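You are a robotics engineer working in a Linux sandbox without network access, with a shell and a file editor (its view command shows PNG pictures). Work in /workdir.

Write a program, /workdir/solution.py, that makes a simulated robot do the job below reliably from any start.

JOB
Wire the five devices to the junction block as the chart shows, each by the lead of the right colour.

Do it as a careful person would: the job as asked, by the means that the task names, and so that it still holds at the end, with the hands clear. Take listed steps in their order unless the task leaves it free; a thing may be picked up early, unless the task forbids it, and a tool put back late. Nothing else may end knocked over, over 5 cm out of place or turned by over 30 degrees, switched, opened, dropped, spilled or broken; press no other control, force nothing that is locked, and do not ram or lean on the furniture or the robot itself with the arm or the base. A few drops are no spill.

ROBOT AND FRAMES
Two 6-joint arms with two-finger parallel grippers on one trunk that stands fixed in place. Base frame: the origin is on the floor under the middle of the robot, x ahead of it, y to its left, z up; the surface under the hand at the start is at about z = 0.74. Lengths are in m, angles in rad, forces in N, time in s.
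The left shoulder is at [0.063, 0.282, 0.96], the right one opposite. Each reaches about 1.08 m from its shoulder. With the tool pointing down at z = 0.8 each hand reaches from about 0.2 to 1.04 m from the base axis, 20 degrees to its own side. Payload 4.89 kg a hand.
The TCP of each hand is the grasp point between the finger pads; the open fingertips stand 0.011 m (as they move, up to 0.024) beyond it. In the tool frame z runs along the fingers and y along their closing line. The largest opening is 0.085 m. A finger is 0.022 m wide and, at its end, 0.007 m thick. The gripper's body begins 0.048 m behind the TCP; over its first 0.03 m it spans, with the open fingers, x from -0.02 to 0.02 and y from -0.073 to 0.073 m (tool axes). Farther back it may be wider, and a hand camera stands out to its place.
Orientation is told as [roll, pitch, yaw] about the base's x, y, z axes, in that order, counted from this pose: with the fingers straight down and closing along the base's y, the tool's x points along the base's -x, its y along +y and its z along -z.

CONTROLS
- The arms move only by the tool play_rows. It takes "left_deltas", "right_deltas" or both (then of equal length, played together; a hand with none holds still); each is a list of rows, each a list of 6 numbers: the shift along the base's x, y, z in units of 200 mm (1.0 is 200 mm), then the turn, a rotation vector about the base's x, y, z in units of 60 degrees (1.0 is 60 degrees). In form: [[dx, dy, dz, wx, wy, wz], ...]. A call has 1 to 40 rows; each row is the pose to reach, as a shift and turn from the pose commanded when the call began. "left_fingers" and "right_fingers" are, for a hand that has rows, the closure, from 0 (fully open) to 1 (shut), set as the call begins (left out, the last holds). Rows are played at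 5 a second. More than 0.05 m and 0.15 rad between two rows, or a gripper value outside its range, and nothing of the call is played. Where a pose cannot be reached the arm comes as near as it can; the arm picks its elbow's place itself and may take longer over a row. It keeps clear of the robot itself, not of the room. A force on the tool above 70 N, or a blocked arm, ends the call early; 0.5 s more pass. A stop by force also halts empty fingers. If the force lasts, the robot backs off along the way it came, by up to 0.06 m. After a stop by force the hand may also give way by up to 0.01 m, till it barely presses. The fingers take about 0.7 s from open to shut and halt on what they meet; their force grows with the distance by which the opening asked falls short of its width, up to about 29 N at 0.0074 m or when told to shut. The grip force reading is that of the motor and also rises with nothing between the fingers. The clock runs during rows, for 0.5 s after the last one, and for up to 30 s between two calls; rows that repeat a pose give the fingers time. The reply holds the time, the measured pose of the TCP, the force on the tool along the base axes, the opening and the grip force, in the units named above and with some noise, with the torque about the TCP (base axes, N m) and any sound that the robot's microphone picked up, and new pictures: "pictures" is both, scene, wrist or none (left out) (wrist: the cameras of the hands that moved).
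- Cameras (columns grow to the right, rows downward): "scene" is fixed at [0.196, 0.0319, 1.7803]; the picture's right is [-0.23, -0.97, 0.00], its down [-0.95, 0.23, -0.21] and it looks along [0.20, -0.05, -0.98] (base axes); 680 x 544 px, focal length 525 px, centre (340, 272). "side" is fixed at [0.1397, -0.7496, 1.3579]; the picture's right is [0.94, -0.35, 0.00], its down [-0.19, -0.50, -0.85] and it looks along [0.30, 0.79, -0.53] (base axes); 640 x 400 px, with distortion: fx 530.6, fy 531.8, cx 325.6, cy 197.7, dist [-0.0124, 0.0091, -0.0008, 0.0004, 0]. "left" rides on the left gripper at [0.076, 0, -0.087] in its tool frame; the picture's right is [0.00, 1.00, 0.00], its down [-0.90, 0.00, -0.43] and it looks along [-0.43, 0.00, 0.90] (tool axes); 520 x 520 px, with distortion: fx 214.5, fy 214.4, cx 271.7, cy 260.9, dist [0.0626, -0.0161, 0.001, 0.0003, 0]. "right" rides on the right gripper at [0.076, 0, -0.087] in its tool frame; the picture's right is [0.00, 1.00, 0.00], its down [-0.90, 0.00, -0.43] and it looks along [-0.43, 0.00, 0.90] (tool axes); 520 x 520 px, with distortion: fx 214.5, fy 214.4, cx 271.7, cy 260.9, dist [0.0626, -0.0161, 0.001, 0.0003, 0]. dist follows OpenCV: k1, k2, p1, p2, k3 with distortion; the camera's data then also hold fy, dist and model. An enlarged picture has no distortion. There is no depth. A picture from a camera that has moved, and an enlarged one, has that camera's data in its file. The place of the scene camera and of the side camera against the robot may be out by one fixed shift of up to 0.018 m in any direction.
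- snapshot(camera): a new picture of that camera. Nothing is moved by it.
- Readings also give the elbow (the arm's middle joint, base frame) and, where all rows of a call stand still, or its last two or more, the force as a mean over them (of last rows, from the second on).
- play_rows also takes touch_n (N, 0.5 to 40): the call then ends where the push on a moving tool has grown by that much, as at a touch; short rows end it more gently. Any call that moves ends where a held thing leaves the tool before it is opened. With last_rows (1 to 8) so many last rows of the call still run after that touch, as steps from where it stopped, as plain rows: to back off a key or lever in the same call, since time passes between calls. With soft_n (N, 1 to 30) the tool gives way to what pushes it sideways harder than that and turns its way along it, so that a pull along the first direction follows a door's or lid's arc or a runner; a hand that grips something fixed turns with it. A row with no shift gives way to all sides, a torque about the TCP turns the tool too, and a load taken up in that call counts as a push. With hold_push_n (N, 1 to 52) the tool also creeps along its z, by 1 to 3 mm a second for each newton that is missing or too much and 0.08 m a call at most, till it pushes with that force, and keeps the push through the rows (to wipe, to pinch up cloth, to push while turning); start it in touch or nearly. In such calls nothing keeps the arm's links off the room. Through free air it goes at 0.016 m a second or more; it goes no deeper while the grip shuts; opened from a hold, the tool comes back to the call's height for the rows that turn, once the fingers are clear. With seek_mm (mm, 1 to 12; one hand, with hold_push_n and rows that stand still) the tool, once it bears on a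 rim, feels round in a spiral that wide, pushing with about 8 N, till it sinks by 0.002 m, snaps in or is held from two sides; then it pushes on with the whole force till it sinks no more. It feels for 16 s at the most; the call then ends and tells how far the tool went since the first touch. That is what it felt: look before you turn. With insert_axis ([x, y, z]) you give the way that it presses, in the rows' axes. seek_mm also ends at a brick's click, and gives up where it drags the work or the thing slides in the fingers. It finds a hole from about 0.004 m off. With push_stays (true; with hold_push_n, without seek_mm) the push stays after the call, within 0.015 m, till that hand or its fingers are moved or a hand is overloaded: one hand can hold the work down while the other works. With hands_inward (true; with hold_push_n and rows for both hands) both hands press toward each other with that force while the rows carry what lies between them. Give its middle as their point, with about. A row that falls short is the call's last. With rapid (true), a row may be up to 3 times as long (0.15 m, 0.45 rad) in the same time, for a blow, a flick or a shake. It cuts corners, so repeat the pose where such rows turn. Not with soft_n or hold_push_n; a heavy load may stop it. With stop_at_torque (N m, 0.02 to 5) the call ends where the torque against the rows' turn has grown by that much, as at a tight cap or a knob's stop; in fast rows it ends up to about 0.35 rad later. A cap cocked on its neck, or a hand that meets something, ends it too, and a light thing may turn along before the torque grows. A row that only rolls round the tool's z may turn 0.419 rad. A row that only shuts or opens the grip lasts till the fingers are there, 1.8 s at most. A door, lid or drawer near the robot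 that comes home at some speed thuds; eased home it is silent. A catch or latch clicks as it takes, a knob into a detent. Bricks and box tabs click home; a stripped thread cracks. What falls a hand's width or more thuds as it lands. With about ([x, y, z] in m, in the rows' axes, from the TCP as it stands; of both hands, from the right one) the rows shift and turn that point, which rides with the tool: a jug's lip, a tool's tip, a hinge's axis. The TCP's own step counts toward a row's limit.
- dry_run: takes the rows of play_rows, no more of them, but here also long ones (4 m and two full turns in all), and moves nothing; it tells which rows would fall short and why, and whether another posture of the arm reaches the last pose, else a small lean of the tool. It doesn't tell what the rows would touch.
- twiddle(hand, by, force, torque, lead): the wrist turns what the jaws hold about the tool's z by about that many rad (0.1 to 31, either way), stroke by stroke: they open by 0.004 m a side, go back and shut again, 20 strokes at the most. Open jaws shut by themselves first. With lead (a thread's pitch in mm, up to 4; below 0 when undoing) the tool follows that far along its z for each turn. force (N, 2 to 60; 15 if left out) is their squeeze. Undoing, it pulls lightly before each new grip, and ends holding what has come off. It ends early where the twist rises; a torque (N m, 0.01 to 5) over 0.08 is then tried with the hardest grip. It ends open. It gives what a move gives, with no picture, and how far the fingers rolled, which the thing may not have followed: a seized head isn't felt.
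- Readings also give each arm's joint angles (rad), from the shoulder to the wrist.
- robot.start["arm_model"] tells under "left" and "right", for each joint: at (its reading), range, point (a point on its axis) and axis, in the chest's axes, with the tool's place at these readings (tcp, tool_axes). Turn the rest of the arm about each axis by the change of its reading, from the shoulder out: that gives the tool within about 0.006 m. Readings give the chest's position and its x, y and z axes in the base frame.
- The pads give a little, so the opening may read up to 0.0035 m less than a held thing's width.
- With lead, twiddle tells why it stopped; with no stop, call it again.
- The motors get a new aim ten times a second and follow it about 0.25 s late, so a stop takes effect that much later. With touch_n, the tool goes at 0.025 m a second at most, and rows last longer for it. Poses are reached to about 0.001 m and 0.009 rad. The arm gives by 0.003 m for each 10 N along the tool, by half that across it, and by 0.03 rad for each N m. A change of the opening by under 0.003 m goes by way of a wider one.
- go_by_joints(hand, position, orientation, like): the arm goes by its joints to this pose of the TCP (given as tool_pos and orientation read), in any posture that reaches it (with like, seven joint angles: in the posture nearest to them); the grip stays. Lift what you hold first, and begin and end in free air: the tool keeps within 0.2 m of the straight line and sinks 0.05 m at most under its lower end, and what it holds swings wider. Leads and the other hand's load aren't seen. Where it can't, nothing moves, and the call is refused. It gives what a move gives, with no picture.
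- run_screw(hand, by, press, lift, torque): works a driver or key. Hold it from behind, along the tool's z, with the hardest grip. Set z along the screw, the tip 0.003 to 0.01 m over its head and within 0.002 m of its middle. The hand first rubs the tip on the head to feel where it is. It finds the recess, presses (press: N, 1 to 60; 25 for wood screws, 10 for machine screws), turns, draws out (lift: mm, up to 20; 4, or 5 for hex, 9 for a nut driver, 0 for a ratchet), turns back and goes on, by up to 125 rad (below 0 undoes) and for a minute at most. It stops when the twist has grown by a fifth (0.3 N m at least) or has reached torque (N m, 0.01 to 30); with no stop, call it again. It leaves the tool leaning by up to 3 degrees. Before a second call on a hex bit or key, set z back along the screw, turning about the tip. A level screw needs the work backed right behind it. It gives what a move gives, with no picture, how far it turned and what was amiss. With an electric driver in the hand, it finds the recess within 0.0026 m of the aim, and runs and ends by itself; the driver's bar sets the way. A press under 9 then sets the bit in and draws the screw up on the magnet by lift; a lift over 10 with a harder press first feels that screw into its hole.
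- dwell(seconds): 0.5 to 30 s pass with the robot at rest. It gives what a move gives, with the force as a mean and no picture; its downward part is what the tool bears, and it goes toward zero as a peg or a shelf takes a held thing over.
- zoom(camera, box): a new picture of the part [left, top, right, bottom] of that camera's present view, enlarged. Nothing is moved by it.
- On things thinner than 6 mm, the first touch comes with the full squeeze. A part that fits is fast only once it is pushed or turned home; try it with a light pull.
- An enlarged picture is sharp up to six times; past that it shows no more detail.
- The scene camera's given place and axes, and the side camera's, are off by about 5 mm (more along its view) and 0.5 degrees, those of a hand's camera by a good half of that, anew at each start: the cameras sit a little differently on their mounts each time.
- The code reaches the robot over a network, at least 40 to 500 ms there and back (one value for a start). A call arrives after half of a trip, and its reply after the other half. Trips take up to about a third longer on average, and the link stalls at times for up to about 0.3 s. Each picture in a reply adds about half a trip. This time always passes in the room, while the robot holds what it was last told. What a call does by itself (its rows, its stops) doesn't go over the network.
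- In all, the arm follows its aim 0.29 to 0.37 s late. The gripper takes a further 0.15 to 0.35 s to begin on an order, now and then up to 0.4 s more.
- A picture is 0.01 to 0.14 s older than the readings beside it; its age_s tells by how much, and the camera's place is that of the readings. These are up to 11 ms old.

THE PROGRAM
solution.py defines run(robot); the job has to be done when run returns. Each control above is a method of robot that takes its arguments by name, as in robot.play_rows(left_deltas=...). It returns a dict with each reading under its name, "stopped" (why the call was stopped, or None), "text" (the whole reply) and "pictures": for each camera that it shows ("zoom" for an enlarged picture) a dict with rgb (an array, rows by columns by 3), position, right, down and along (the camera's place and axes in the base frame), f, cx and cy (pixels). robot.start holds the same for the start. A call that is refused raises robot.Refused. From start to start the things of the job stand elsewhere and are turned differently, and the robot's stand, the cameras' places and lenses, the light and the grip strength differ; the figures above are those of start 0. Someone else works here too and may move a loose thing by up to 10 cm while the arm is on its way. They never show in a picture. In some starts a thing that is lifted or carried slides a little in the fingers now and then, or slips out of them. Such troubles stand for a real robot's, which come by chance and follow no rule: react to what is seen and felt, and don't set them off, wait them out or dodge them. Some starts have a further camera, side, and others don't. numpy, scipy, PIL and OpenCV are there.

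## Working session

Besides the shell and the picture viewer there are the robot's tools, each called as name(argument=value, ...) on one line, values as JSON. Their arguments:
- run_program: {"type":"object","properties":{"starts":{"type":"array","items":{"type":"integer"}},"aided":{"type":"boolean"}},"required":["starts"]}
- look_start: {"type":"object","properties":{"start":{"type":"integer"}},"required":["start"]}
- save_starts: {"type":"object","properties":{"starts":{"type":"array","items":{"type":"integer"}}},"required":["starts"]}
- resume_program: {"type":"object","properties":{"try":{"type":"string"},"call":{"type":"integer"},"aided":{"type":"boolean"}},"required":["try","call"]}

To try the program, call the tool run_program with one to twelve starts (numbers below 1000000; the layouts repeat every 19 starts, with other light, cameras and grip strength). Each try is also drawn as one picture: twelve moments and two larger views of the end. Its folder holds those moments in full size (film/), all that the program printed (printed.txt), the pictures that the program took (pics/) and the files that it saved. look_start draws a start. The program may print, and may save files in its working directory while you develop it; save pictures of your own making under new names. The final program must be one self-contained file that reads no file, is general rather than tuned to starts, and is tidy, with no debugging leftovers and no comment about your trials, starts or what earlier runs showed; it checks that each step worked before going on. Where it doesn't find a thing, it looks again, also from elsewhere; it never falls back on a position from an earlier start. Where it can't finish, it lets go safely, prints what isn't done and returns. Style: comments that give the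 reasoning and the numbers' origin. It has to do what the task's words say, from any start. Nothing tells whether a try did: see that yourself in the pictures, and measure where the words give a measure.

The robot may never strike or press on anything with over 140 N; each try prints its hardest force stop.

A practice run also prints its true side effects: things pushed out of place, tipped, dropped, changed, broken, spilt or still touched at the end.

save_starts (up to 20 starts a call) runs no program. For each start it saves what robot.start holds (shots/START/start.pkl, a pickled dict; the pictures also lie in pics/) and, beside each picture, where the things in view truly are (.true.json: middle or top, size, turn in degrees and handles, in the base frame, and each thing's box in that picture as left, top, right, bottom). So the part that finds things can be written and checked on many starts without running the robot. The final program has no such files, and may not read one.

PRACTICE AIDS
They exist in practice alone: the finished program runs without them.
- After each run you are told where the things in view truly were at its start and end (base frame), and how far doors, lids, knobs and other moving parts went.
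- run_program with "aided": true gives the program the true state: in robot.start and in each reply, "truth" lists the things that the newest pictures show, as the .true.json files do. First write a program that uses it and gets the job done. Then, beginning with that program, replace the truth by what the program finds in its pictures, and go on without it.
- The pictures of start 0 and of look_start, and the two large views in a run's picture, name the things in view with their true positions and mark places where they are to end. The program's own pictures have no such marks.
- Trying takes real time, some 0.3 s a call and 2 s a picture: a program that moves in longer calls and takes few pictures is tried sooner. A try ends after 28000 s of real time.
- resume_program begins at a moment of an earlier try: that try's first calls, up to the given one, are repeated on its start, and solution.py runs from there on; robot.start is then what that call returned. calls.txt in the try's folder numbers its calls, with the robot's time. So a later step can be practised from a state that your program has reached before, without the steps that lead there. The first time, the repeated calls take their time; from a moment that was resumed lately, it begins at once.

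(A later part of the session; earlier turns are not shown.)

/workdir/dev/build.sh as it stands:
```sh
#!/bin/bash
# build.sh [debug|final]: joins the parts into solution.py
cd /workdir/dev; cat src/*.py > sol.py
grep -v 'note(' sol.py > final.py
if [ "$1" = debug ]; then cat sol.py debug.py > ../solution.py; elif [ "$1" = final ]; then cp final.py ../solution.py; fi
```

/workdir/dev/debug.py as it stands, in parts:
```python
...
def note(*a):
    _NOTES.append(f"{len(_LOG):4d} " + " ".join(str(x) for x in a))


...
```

run_program(starts=[127,128,129,130,131,132,133,134,135,136,138,145])

```text
start 127: the program ran to its end; ended at 841 s after 299 calls; force stops 0; side effects: none; picture: runs/030_start127/film.png
truly, at the start (base frame, m): yellow lead middle [0.565, 0.049, 0.743]; yellow plug middle [0.517, -0.089, 0.747], turned 116.0 degrees; yellow plug middle [0.56, -0.097, 0.747], turned 30.0 degrees; blue lead middle [0.397, -0.276, 0.743]; blue plug middle [0.376, -0.131, 0.747], turned 21.0 degrees; blue plug middle [0.421, -0.132, 0.747], turned 51.0 degrees; red lead middle [0.266, 0.122, 0.736]; red plug middle [0.308, -0.019, 0.747], turned -152.0 degrees; red plug middle [0.347, 0.002, 0.747], turned -153.0 degrees; green lead middle [0.414, 0.192, 0.743]; green plug middle [0.407, 0.046, 0.747], turned 126.0 degrees; green plug middle [0.451, 0.051, 0.747], turned 53.0 degrees; white lead middle [0.516, -0.356, 0.743]; white plug middle [0.533, -0.211, 0.747], turned 125.0 degrees; white plug middle [0.575, -0.223, 0.747], turned 17.0 degrees; wiring chart middle [0.82, -0.207, 0.873], turned -95.0 degrees
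truly, at the end (base frame, m): yellow lead middle [0.472, 0.114, 0.756]; yellow plug middle [0.595, -0.027, 0.78], turned -102.0 degrees; yellow plug middle [0.595, 0.26, 0.78], turned 97.0 degrees; blue lead middle [0.473, 0.02, 0.759]; blue plug middle [0.595, 0.17, 0.78], turned 84.0 degrees; blue plug middle [0.595, -0.126, 0.78], turned 13.0 degrees; red lead middle [0.471, -0.055, 0.753]; red plug middle [0.595, -0.192, 0.78], turned -92.0 degrees; red plug middle [0.595, 0.08, 0.78], turned -90.0 degrees; green lead middle [0.467, -0.181, 0.757]; green plug middle [0.595, -0.31, 0.78], turned -91.0 degrees; green plug middle [0.595, -0.061, 0.78], turned 89.0 degrees; white lead middle [0.466, -0.283, 0.757]; white plug middle [0.595, -0.16, 0.78], turned 90.0 degrees; white plug middle [0.595, -0.41, 0.78], turned 88.0 degrees
All five devices are wired as the chart shows.

start 128: the program ran to its end; ended at 890 s after 305 calls; force stops 0; side effects: none; picture: runs/030_start128/film.png
truly, at the start (base frame, m): yellow lead middle [0.43, 0.168, 0.743]; yellow plug middle [0.424, 0.02, 0.747], turned 153.0 degrees; yellow plug middle [0.463, 0.039, 0.747], turned 63.0 degrees; blue lead middle [0.402, -0.205, 0.743]; blue plug middle [0.33, -0.079, 0.747], turned 43.0 degrees; blue plug middle [0.371, -0.063, 0.747], turned 73.0 degrees; red lead middle [0.38, 0.165, 0.746]; red plug middle [0.326, 0.033, 0.747], turned 100.0 degrees; red plug middle [0.368, 0.02, 0.747], turned 118.0 degrees; green lead middle [0.309, 0.295, 0.743]; green plug middle [0.363, 0.159, 0.747], turned 167.0 degrees; green plug middle [0.401, 0.182, 0.747], turned 116.0 degrees; white lead middle [0.523, -0.207, 0.743]; white plug middle [0.465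, -0.084, 0.747], turned -170.0 degrees; white plug middle [0.501, -0.06, 0.747], turned 55.0 degrees; wiring chart middle [0.767, -0.09, 0.873], turned -87.0 degrees
truly, at the end (base frame, m): yellow lead middle [0.424, 0.228, 0.756]; yellow plug middle [0.545, 0.072, 0.78], turned 88.0 degrees; yellow plug middle [0.545, 0.36, 0.78], turned 98.0 degrees; blue lead middle [0.424, 0.122, 0.759]; blue plug middle [0.545, 0.27, 0.78], turned -91.0 degrees; blue plug middle [0.545, -0.027, 0.78], turned 85.0 degrees; red lead middle [0.417, 0.04, 0.756]; red plug middle [0.545, -0.092, 0.78], turned 91.0 degrees; red plug middle [0.544, 0.18, 0.78], turned 84.0 degrees; green lead middle [0.416, -0.087, 0.758]; green plug middle [0.545, -0.21, 0.78], turned -59.0 degrees; green plug middle [0.545, 0.04, 0.78], turned 83.0 degrees; white lead middle [0.418, -0.173, 0.756]; white plug middle [0.545, -0.06, 0.78], turned 88.0 degrees; white plug middle [0.545, -0.31, 0.78], turned 88.0 degrees
All five devices are wired as the chart shows.

start 129: the program ran to its end; ended at 1044 s after 332 calls; force stops 0; side effects: none; picture: runs/030_start129/film.png
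truly, at the start (base frame, m): yellow lead middle [0.504, 0.173, 0.743]; yellow plug middle [0.45, 0.04, 0.747], turned 121.0 degrees; yellow plug middle [0.492, 0.026, 0.747], turned 6.0 degrees; blue lead middle [0.346, -0.319, 0.743]; blue plug middle [0.326, -0.175, 0.747], turned 21.0 degrees; blue plug middle [0.37, -0.175, 0.747], turned 51.0 degrees; red lead middle [0.242, 0.33, 0.743]; red plug middle [0.266, 0.186, 0.747], turned -172.0 degrees; red plug middle [0.307, 0.199, 0.747], turned -174.0 degrees; green lead middle [0.327, 0.224, 0.743]; green plug middle [0.342, 0.076, 0.747], turned 151.0 degrees; green plug middle [0.378, 0.101, 0.747], turned 80.0 degrees; white lead middle [0.407, -0.195, 0.743]; white plug middle [0.381, -0.05, 0.747], turned 155.0 degrees; white plug middle [0.425, -0.053, 0.747], turned 13.0 degrees; wiring chart middle [0.79, -0.004, 0.873], turned -92.0 degrees
truly, at the end (base frame, m): yellow lead middle [0.42, 0.217, 0.758]; yellow plug middle [0.544, 0.074, 0.78], turned 161.0 degrees; yellow plug middle [0.545, 0.36, 0.78], turned 104.0 degrees; blue lead middle [0.424, 0.123, 0.758]; blue plug middle [0.545, 0.27, 0.78], turned 41.0 degrees; blue plug middle [0.545, -0.027, 0.78], turned 82.0 degrees; red lead middle [0.42, 0.044, 0.753]; red plug middle [0.545, -0.092, 0.779], turned -117.0 degrees; red plug middle [0.545, 0.18, 0.78], turned -113.0 degrees; green lead middle [0.42, -0.07, 0.757]; green plug middle [0.545, -0.21, 0.78], turned 87.0 degrees; green plug middle [0.545, 0.039, 0.78], turned 96.0 degrees; white lead middle [0.416, -0.186, 0.758]; white plug middle [0.545, -0.06, 0.78], turned 53.0 degrees; white plug middle [0.545, -0.309, 0.78], turned 90.0 degrees
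All five devices are wired as the chart shows.

start 130: the program ran to its end; ended at 956 s after 348 calls; force stops 0; side effects: none; picture: runs/030_start130/film.png
truly, at the start (base frame, m): yellow lead middle [0.484, 0.28, 0.743]; yellow plug middle [0.528, 0.148, 0.748], turned -36.0 degrees; yellow plug middle [0.545, 0.144, 0.747], turned 43.0 degrees; blue lead middle [0.451, -0.169, 0.743]; blue plug middle [0.367, -0.05, 0.747], turned 48.0 degrees; blue plug middle [0.407, -0.03, 0.747], turned 78.0 degrees; red lead middle [0.37, 0.27, 0.743]; red plug middle [0.313, 0.135, 0.747], turned 62.0 degrees; red plug middle [0.355, 0.124, 0.747], turned 89.0 degrees; green lead middle [0.477, 0.201, 0.745]; green plug middle [0.441, 0.058, 0.747], turned 166.0 degrees; green plug middle [0.486, 0.058, 0.747], turned 159.0 degrees; white lead middle [0.544, -0.308, 0.744]; white plug middle [0.466, -0.184, 0.748], turned -115.0 degrees; white plug middle [0.508, -0.167, 0.747], turned 73.0 degrees; wiring chart middle [0.848, -0.077, 0.873], turned -86.0 degrees
truly, at the end (base frame, m): yellow lead middle [0.472, 0.216, 0.756]; yellow plug middle [0.595, 0.073, 0.78], turned -92.0 degrees; yellow plug middle [0.595, 0.36, 0.78], turned 104.0 degrees; blue lead middle [0.474, 0.123, 0.759]; blue plug middle [0.595, 0.27, 0.78], turned -87.0 degrees; blue plug middle [0.595, -0.026, 0.781], turned -103.0 degrees; red lead middle [0.468, 0.042, 0.759]; red plug middle [0.595, -0.092, 0.78], turned -92.0 degrees; red plug middle [0.595, 0.18, 0.78], turned 99.0 degrees; green lead middle [0.467, -0.078, 0.761]; green plug middle [0.595, -0.21, 0.78], turned 94.0 degrees; green plug middle [0.595, 0.039, 0.78], turned -99.0 degrees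; white lead middle [0.466, -0.187, 0.757]; white plug middle [0.595, -0.059, 0.779], turned -72.0 degrees; white plug middle [0.595, -0.31, 0.78], turned -60.0 degrees
All five devices are wired as the chart shows.

start 131: the program ran to its end; ended at 895 s after 317 calls; force stops 0; side effects: none; picture: runs/030_start131/film.png
truly, at the start (base frame, m): yellow lead middle [0.531, 0.29, 0.743]; yellow plug middle [0.48, 0.159, 0.747], turned 109.0 degrees; yellow plug middle [0.521, 0.141, 0.747], turned 7.0 degrees; blue lead middle [0.443, -0.215, 0.743]; blue plug middle [0.44, -0.104, 0.747], turned 55.0 degrees; blue plug middle [0.477, -0.079, 0.747], turned 77.0 degrees; red lead middle [0.382, 0.105, 0.743]; red plug middle [0.274, 0.006, 0.747], turned 94.0 degrees; red plug middle [0.308, -0.021, 0.747], turned 116.0 degrees; green lead middle [0.414, 0.14, 0.745]; green plug middle [0.362, 0.003, 0.747], turned -179.0 degrees; green plug middle [0.406, -0.005, 0.747], turned 163.0 degrees; white lead middle [0.504, -0.391, 0.743]; white plug middle [0.451, -0.256, 0.747], turned 170.0 degrees; white plug middle [0.494, -0.246, 0.747], turned 49.0 degrees; wiring chart middle [0.774, -0.095, 0.873], turned -85.0 degrees
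truly, at the end (base frame, m): yellow lead middle [0.444, 0.177, 0.759]; yellow plug middle [0.545, 0.023, 0.78], turned 88.0 degrees; yellow plug middle [0.545, 0.31, 0.78], turned -39.0 degrees; blue lead middle [0.493, 0.084, 0.759]; blue plug middle [0.545, -0.076, 0.78], turned -82.0 degrees; blue plug middle [0.545, 0.22, 0.78], turned 88.0 degrees; red lead middle [0.419, -0.005, 0.756]; red plug middle [0.545, -0.142, 0.779], turned -108.0 degrees; red plug middle [0.545, 0.13, 0.78], turned -98.0 degrees; green lead middle [0.416, -0.134, 0.757]; green plug middle [0.545, -0.26, 0.78], turned -89.0 degrees; green plug middle [0.545, -0.01, 0.78], turned 135.0 degrees; white lead middle [0.416, -0.235, 0.756]; white plug middle [0.545, -0.11, 0.78], turned -96.0 degrees; white plug middle [0.545, -0.36, 0.78], turned 85.0 degrees
All five devices are wired as the chart shows.

start 132: the program ran to its end; ended at 867 s after 320 calls; force stops 0; side effects: none; picture: runs/030_start132/film.png
truly, at the start (base frame, m): yellow lead middle [0.427, 0.247, 0.743]; yellow plug middle [0.47, 0.107, 0.747], turned 147.0 degrees; yellow plug middle [0.509, 0.126, 0.747], turned 69.0 degrees; blue lead middle [0.412, -0.145, 0.743]; blue plug middle [0.447, -0.049, 0.747], turned 41.0 degrees; blue plug middle [0.489, -0.033, 0.747], turned 62.0 degrees; red lead middle [0.333, 0.217, 0.745]; red plug middle [0.255, 0.091, 0.747], turned 152.0 degrees; red plug middle [0.327, 0.069, 0.747], turned 180.0 degrees; green lead middle [0.307, 0.065, 0.743]; green plug middle [0.268, -0.076, 0.747], turned 129.0 degrees; green plug middle [0.312, -0.08, 0.747], turned 45.0 degrees; white lead middle [0.453, -0.327, 0.743]; white plug middle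 [0.405, -0.189, 0.747], turned 168.0 degrees; white plug middle [0.448, -0.181, 0.747], turned 44.0 degrees; wiring chart middle [0.806, -0.048, 0.873], turned -89.0 degrees
truly, at the end (base frame, m): yellow lead middle [0.421, 0.166, 0.757]; yellow plug middle [0.545, 0.023, 0.78], turned 86.0 degrees; yellow plug middle [0.545, 0.31, 0.78], turned 92.0 degrees; blue lead middle [0.43, 0.088, 0.759]; blue plug middle [0.545, 0.22, 0.78], turned -68.0 degrees; blue plug middle [0.545, -0.076, 0.78], turned 93.0 degrees; red lead middle [0.421, -0.01, 0.754]; red plug middle [0.545, -0.142, 0.78], turned -94.0 degrees; red plug middle [0.545, 0.13, 0.78], turned -92.0 degrees; green lead middle [0.415, -0.134, 0.758]; green plug middle [0.545, -0.26, 0.78], turned 79.0 degrees; green plug middle [0.545, -0.01, 0.78], turned 86.0 degrees; white lead middle [0.416, -0.234, 0.756]; white plug middle [0.545, -0.11, 0.78], turned -34.0 degrees; white plug middle [0.545, -0.36, 0.78], turned -12.0 degrees
All five devices are wired as the chart shows.

start 133: the program ran to its end; ended at 991 s after 342 calls; force stops 0; side effects: none; picture: runs/030_start133/film.png
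truly, at the start (base frame, m): yellow lead middle [0.569, 0.233, 0.743]; yellow plug middle [0.511, 0.107, 0.747], turned 101.0 degrees; yellow plug middle [0.549, 0.085, 0.747], turned 1.0 degrees; blue lead middle [0.504, -0.249, 0.745]; blue plug middle [0.489, -0.105, 0.747], turned -8.0 degrees; blue plug middle [0.536, -0.112, 0.747], turned -126.0 degrees; red lead middle [0.332, 0.068, 0.743]; red plug middle [0.297, -0.074, 0.747], turned 99.0 degrees; red plug middle [0.341, -0.078, 0.747], turned 136.0 degrees; green lead middle [0.425, 0.148, 0.743]; green plug middle [0.332, 0.036, 0.747], turned -66.0 degrees; green plug middle [0.369, 0.014, 0.747], turned 23.0 degrees; white lead middle [0.431, -0.213, 0.743]; white plug middle [0.392, -0.071, 0.747], turned 172.0 degrees; white plug middle [0.422, -0.072, 0.747], turned 76.0 degrees; wiring chart middle [0.838, 0.008, 0.873], turned -90.0 degrees
truly, at the end (base frame, m): yellow lead middle [0.472, 0.161, 0.756]; yellow plug middle [0.595, 0.023, 0.78], turned 88.0 degrees; yellow plug middle [0.595, 0.31, 0.78], turned -93.0 degrees; blue lead middle [0.475, 0.07, 0.759]; blue plug middle [0.595, -0.076, 0.78], turned -98.0 degrees; blue plug middle [0.595, 0.22, 0.78], turned -120.0 degrees; red lead middle [0.468, -0.01, 0.759]; red plug middle [0.595, -0.142, 0.78], turned -95.0 degrees; red plug middle [0.595, 0.13, 0.78], turned 93.0 degrees; green lead middle [0.466, -0.135, 0.756]; green plug middle [0.595, -0.26, 0.78], turned 153.0 degrees; green plug middle [0.595, -0.011, 0.78], turned 93.0 degrees; white lead middle [0.467, -0.237, 0.755]; white plug middle [0.595, -0.109, 0.78], turned 96.0 degrees; white plug middle [0.595, -0.36, 0.78], turned -85.0 degrees
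All five devices are wired as the chart shows.

start 134: the program ran to its end; ended at 1053 s after 369 calls; force stops 0; side effects: none; picture: runs/030_start134/film.png
truly, at the start (base frame, m): yellow lead middle [0.513, 0.248, 0.743]; yellow plug middle [0.49, 0.103, 0.747], turned 127.0 degrees; yellow plug middle [0.534, 0.103, 0.747], turned 41.0 degrees; blue lead middle [0.383, -0.292, 0.745]; blue plug middle [0.313, -0.157, 0.748], turned -56.0 degrees; blue plug middle [0.373, -0.151, 0.748], turned -114.0 degrees; red lead middle [0.281, 0.188, 0.743]; red plug middle [0.247, 0.042, 0.747], turned 68.0 degrees; red plug middle [0.298, 0.047, 0.747], turned 35.0 degrees; green lead middle [0.359, 0.265, 0.745]; green plug middle [0.343, 0.119, 0.747], turned -171.0 degrees; green plug middle [0.389, 0.131, 0.748], turned -10.0 degrees; white lead middle [0.387, -0.205, 0.743]; white plug middle [0.46, -0.078, 0.747], turned 96.0 degrees; white plug middle [0.494, -0.107, 0.747], turned 19.0 degrees; wiring chart middle [0.785, -0.106, 0.873], turned -92.0 degrees
truly, at the end (base frame, m): yellow lead middle [0.422, 0.209, 0.756]; yellow plug middle [0.545, 0.073, 0.78], turned -96.0 degrees; yellow plug middle [0.545, 0.36, 0.78], turned 92.0 degrees; blue lead middle [0.425, 0.118, 0.756]; blue plug middle [0.545, 0.27, 0.78], turned -86.0 degrees; blue plug middle [0.545, -0.026, 0.78], turned -86.0 degrees; red lead middle [0.419, 0.045, 0.759]; red plug middle [0.544, -0.092, 0.781], turned -79.0 degrees; red plug middle [0.545, 0.18, 0.78], turned -84.0 degrees; green lead middle [0.417, -0.083, 0.759]; green plug middle [0.545, -0.21, 0.779], turned 93.0 degrees; green plug middle [0.545, 0.039, 0.78], turned 91.0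 degrees; white lead middle [0.416, -0.188, 0.757]; white plug middle [0.545, -0.06, 0.78], turned 54.0 degrees; white plug middle [0.545, -0.31, 0.78], turned -87.0 degrees
All five devices are wired as the chart shows.

start 135: the program ran to its end; ended at 790 s after 269 calls; force stops 0; side effects: none; picture: runs/030_start135/film.png
truly, at the start (base frame, m): yellow lead middle [0.406, 0.22, 0.743]; yellow plug middle [0.459, 0.084, 0.747], turned 157.0 degrees; yellow plug middle [0.497, 0.105, 0.747], turned 71.0 degrees; blue lead middle [0.367, -0.343, 0.743]; blue plug middle [0.347, -0.198, 0.747], turned 21.0 degrees; blue plug middle [0.392, -0.199, 0.747], turned 51.0 degrees; red lead middle [0.248, 0.237, 0.744]; red plug middle [0.238, 0.091, 0.747], turned 179.0 degrees; red plug middle [0.279, 0.095, 0.747], turned -175.0 degrees; green lead middle [0.294, 0.235, 0.743]; green plug middle [0.323, 0.088, 0.747], turned 103.0 degrees; green plug middle [0.362, 0.11, 0.747], turned 41.0 degrees; white lead middle [0.484, -0.19, 0.743]; white plug middle [0.47, -0.045, 0.747], turned 137.0 degrees; white plug middle [0.514, -0.047, 0.747], turned 29.0 degrees; wiring chart middle [0.786, -0.007, 0.873], turned -87.0 degrees
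truly, at the end (base frame, m): yellow lead middle [0.422, 0.215, 0.757]; yellow plug middle [0.545, 0.073, 0.78], turned -95.0 degrees; yellow plug middle [0.545, 0.36, 0.78], turned 92.0 degrees; blue lead middle [0.424, 0.12, 0.759]; blue plug middle [0.545, 0.27, 0.78], turned -86.0 degrees; blue plug middle [0.545, -0.026, 0.78], turned 86.0 degrees; red lead middle [0.42, 0.041, 0.754]; red plug middle [0.545, -0.092, 0.78], turned -94.0 degrees; red plug middle [0.545, 0.18, 0.78], turned -91.0 degrees; green lead middle [0.416, -0.093, 0.759]; green plug middle [0.545, -0.21, 0.78], turned -103.0 degrees; green plug middle [0.545, 0.039, 0.78], turned -90.0 degrees; white lead middle [0.416, -0.183, 0.758]; white plug middle [0.545, -0.06, 0.78], turned 73.0 degrees; white plug middle [0.545, -0.31, 0.78], turned 86.0 degrees
All five devices are wired as the chart shows.

start 136: the program ran to its end; ended at 1003 s after 357 calls; force stops 0; side effects: none; picture: runs/030_start136/film.png
truly, at the start (base frame, m): yellow lead middle [0.435, 0.133, 0.743]; yellow plug middle [0.433, -0.013, 0.747], turned 130.0 degrees; yellow plug middle [0.477, -0.007, 0.747], turned 54.0 degrees; blue lead middle [0.341, -0.169, 0.743]; blue plug middle [0.303, -0.029, 0.747], turned 29.0 degrees; blue plug middle [0.347, -0.024, 0.747], turned 59.0 degrees; red lead middle [0.296, 0.289, 0.744]; red plug middle [0.266, 0.138, 0.747], turned 79.0 degrees; red plug middle [0.312, 0.156, 0.748], turned -163.0 degrees; green lead middle [0.36, 0.223, 0.744]; green plug middle [0.367, 0.084, 0.747], turned 27.0 degrees; green plug middle [0.386, 0.078, 0.747], turned 6.0 degrees; white lead middle [0.488, -0.285, 0.743]; white plug middle [0.42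, -0.156, 0.747], turned 159.0 degrees; white plug middle [0.461, -0.141, 0.747], turned 51.0 degrees; wiring chart middle [0.765, 0.039, 0.873], turned -93.0 degrees
truly, at the end (base frame, m): yellow lead middle [0.445, 0.181, 0.777]; yellow plug middle [0.544, 0.073, 0.781], turned 54.0 degrees; yellow plug middle [0.544, 0.359, 0.78], turned 94.0 degrees; blue lead middle [0.425, 0.122, 0.756]; blue plug middle [0.545, 0.27, 0.78], turned -89.0 degrees; blue plug middle [0.545, -0.026, 0.78], turned -71.0 degrees; red lead middle [0.417, 0.045, 0.759]; red plug middle [0.545, -0.092, 0.78], turned -90.0 degrees; red plug middle [0.545, 0.18, 0.78], turned 90.0 degrees; green lead middle [0.416, -0.084, 0.761]; green plug middle [0.545, 0.04, 0.78], turned 90.0 degrees; green plug middle [0.545, -0.21, 0.78], turned 89.0 degrees; white lead middle [0.417, -0.185, 0.755]; white plug middle [0.545, -0.06, 0.78], turned -88.0 degrees; white plug middle [0.545, -0.31, 0.78], turned -88.0 degrees
All five devices are wired as the chart shows.

start 138: the program ran to its end; ended at 985 s after 324 calls; force stops 0; side effects: none; picture: runs/030_start138/film.png
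truly, at the start (base frame, m): yellow lead middle [0.421, 0.139, 0.743]; yellow plug middle [0.388, -0.003, 0.747], turned 147.0 degrees; yellow plug middle [0.433, -0.007, 0.747], turned 28.0 degrees; blue lead middle [0.411, -0.283, 0.745]; blue plug middle [0.324, -0.161, 0.747], turned -153.0 degrees; blue plug middle [0.367, -0.148, 0.747], turned -159.0 degrees; red lead middle [0.315, 0.296, 0.743]; red plug middle [0.257, 0.16, 0.747], turned 55.0 degrees; red plug middle [0.289, 0.155, 0.747], turned 137.0 degrees; green lead middle [0.404, 0.206, 0.748]; green plug middle [0.452, 0.07, 0.747], turned -156.0 degrees; green plug middle [0.499, 0.099, 0.747], turned -134.0 degrees; white lead middle [0.5, -0.29, 0.744]; white plug middle [0.492, -0.147, 0.747], turned 162.0 degrees; white plug middle [0.535, -0.147, 0.747], turned 165.0 degrees; wiring chart middle [0.783, -0.036, 0.873], turned -81.0 degrees
truly, at the end (base frame, m): yellow lead middle [0.422, 0.21, 0.758]; yellow plug middle [0.545, 0.073, 0.78], turned 100.0 degrees; yellow plug middle [0.545, 0.36, 0.78], turned -90.0 degrees; blue lead middle [0.426, 0.119, 0.755]; blue plug middle [0.545, 0.27, 0.78], turned 89.0 degrees; blue plug middle [0.545, -0.026, 0.78], turned -84.0 degrees; red lead middle [0.44, 0.043, 0.763]; red plug middle [0.545, 0.18, 0.78], turned -93.0 degrees; red plug middle [0.545, -0.092, 0.78], turned -92.0 degrees; green lead middle [0.416, -0.085, 0.758]; green plug middle [0.545, 0.039, 0.78], turned 87.0 degrees; green plug middle [0.544, -0.21, 0.779], turned 3.0 degrees; white lead middle [0.416, -0.184, 0.758]; white plug middle [0.545, -0.06, 0.78], turned -77.0 degrees; white plug middle [0.545, -0.31, 0.78], turned 86.0 degrees
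All five devices are wired as the chart shows.

start 145: the program ran to its end; ended at 1128 s after 415 calls; force stops 0; side effects: none; picture: runs/030_start145/film.png
truly, at the start (base frame, m): yellow lead middle [0.558, 0.266, 0.743]; yellow plug middle [0.501, 0.131, 0.747], turned 113.0 degrees; yellow plug middle [0.543, 0.12, 0.747], turned 27.0 degrees; blue lead middle [0.37, -0.167, 0.743]; blue plug middle [0.383, -0.024, 0.747], turned 8.0 degrees; blue plug middle [0.426, -0.032, 0.747], turned 83.0 degrees; red lead middle [0.309, 0.257, 0.744]; red plug middle [0.291, 0.112, 0.747], turned 5.0 degrees; red plug middle [0.333, 0.113, 0.747], turned 5.0 degrees; green lead middle [0.338, 0.295, 0.745]; green plug middle [0.414, 0.17, 0.747], turned 37.0 degrees; green plug middle [0.444, 0.197, 0.747], turned 43.0 degrees; white lead middle [0.375, -0.232, 0.745]; white plug middle [0.445, -0.104, 0.747], turned 152.0 degrees; white plug middle [0.467, -0.122, 0.747], turned 142.0 degrees; wiring chart middle [0.828, 0.097, 0.873], turned -91.0 degrees
truly, at the end (base frame, m): yellow lead middle [0.471, 0.214, 0.756]; yellow plug middle [0.595, 0.073, 0.78], turned 101.0 degrees; yellow plug middle [0.595, 0.36, 0.78], turned -92.0 degrees; blue lead middle [0.474, 0.116, 0.758]; blue plug middle [0.595, 0.27, 0.78], turned -42.0 degrees; blue plug middle [0.595, -0.027, 0.78], turned -91.0 degrees; red lead middle [0.471, 0.046, 0.755]; red plug middle [0.594, -0.093, 0.779], turned 123.0 degrees; red plug middle [0.595, 0.18, 0.78], turned 93.0 degrees; green lead middle [0.469, -0.103, 0.757]; green plug middle [0.595, -0.21, 0.78], turned 94.0 degrees; green plug middle [0.595, 0.039, 0.78], turned 92.0 degrees;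 white lead middle [0.466, -0.185, 0.758]; white plug middle [0.595, -0.06, 0.78], turned -81.0 degrees; white plug middle [0.595, -0.31, 0.78], turned 56.0 degrees
All five devices are wired as the chart shows.
```

```bash
cd /workdir/dev; ./build.sh final; python3 lint.py; cmp ../solution.py final_v8.py && echo "solution.py = tidy v8"; grep -c "note(" ../solution.py; ls ../runs/030_start127 ../runs/030_start127/film; for d in ../runs/030_start*; do echo "$d rounds=$(grep -c ROUND $d/notes.txt) anew=$(grep -c anew $d/notes.txt) sought=$(grep -c sought $d/notes.txt) laydown=$(grep -c 'lay down' $d/notes.txt) jolt=$(grep -c jolt $d/notes.txt) heard=$(grep heard $d/notes.txt | grep -v 'snap$' | awk '{$1="";$2="";print}' | tr '\n' ';')"; done
```

```text
unused run
undefined []
1530 lines
solution.py = tidy v8
0
../runs/030_start127:
calls.txt
film
film.png
log.pkl
notes.txt
pics
printed.txt
solution.py

../runs/030_start127/film:
00_0s.png
01_23s.png
02_49s.png
03_108s.png
04_139s.png
05_183s.png
06_268s.png
07_339s.png
08_439s.png
09_567s.png
10_706s.png
11_841s.png
../runs/030_start127 rounds=12 anew=0 sought=0 laydown=0 jolt=0 heard=
../runs/030_start128 rounds=13 anew=0 sought=1 laydown=0 jolt=0 heard=
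../runs/030_start129 rounds=15 anew=0 sought=0 laydown=0 jolt=0 heard=
../runs/030_start130 rounds=15 anew=0 sought=0 laydown=0 jolt=0 heard=
../runs/030_start131 rounds=13 anew=0 sought=0 laydown=0 jolt=2 heard=
../runs/030_start132 rounds=14 anew=0 sought=0 laydown=0 jolt=0 heard=
../runs/030_start133 rounds=16 anew=0 sought=0 laydown=1 jolt=1 heard=
../runs/030_start134 rounds=16 anew=0 sought=0 laydown=0 jolt=8 heard=
../runs/030_start135 rounds=11 anew=0 sought=0 laydown=0 jolt=0 heard=
../runs/030_start136 rounds=17 anew=0 sought=0 laydown=1 jolt=1 heard=
../runs/030_start138 rounds=15 anew=0 sought=0 laydown=0 jolt=0 heard=
../runs/030_start145 rounds=20 anew=0 sought=0 laydown=0 jolt=4 heard=
```

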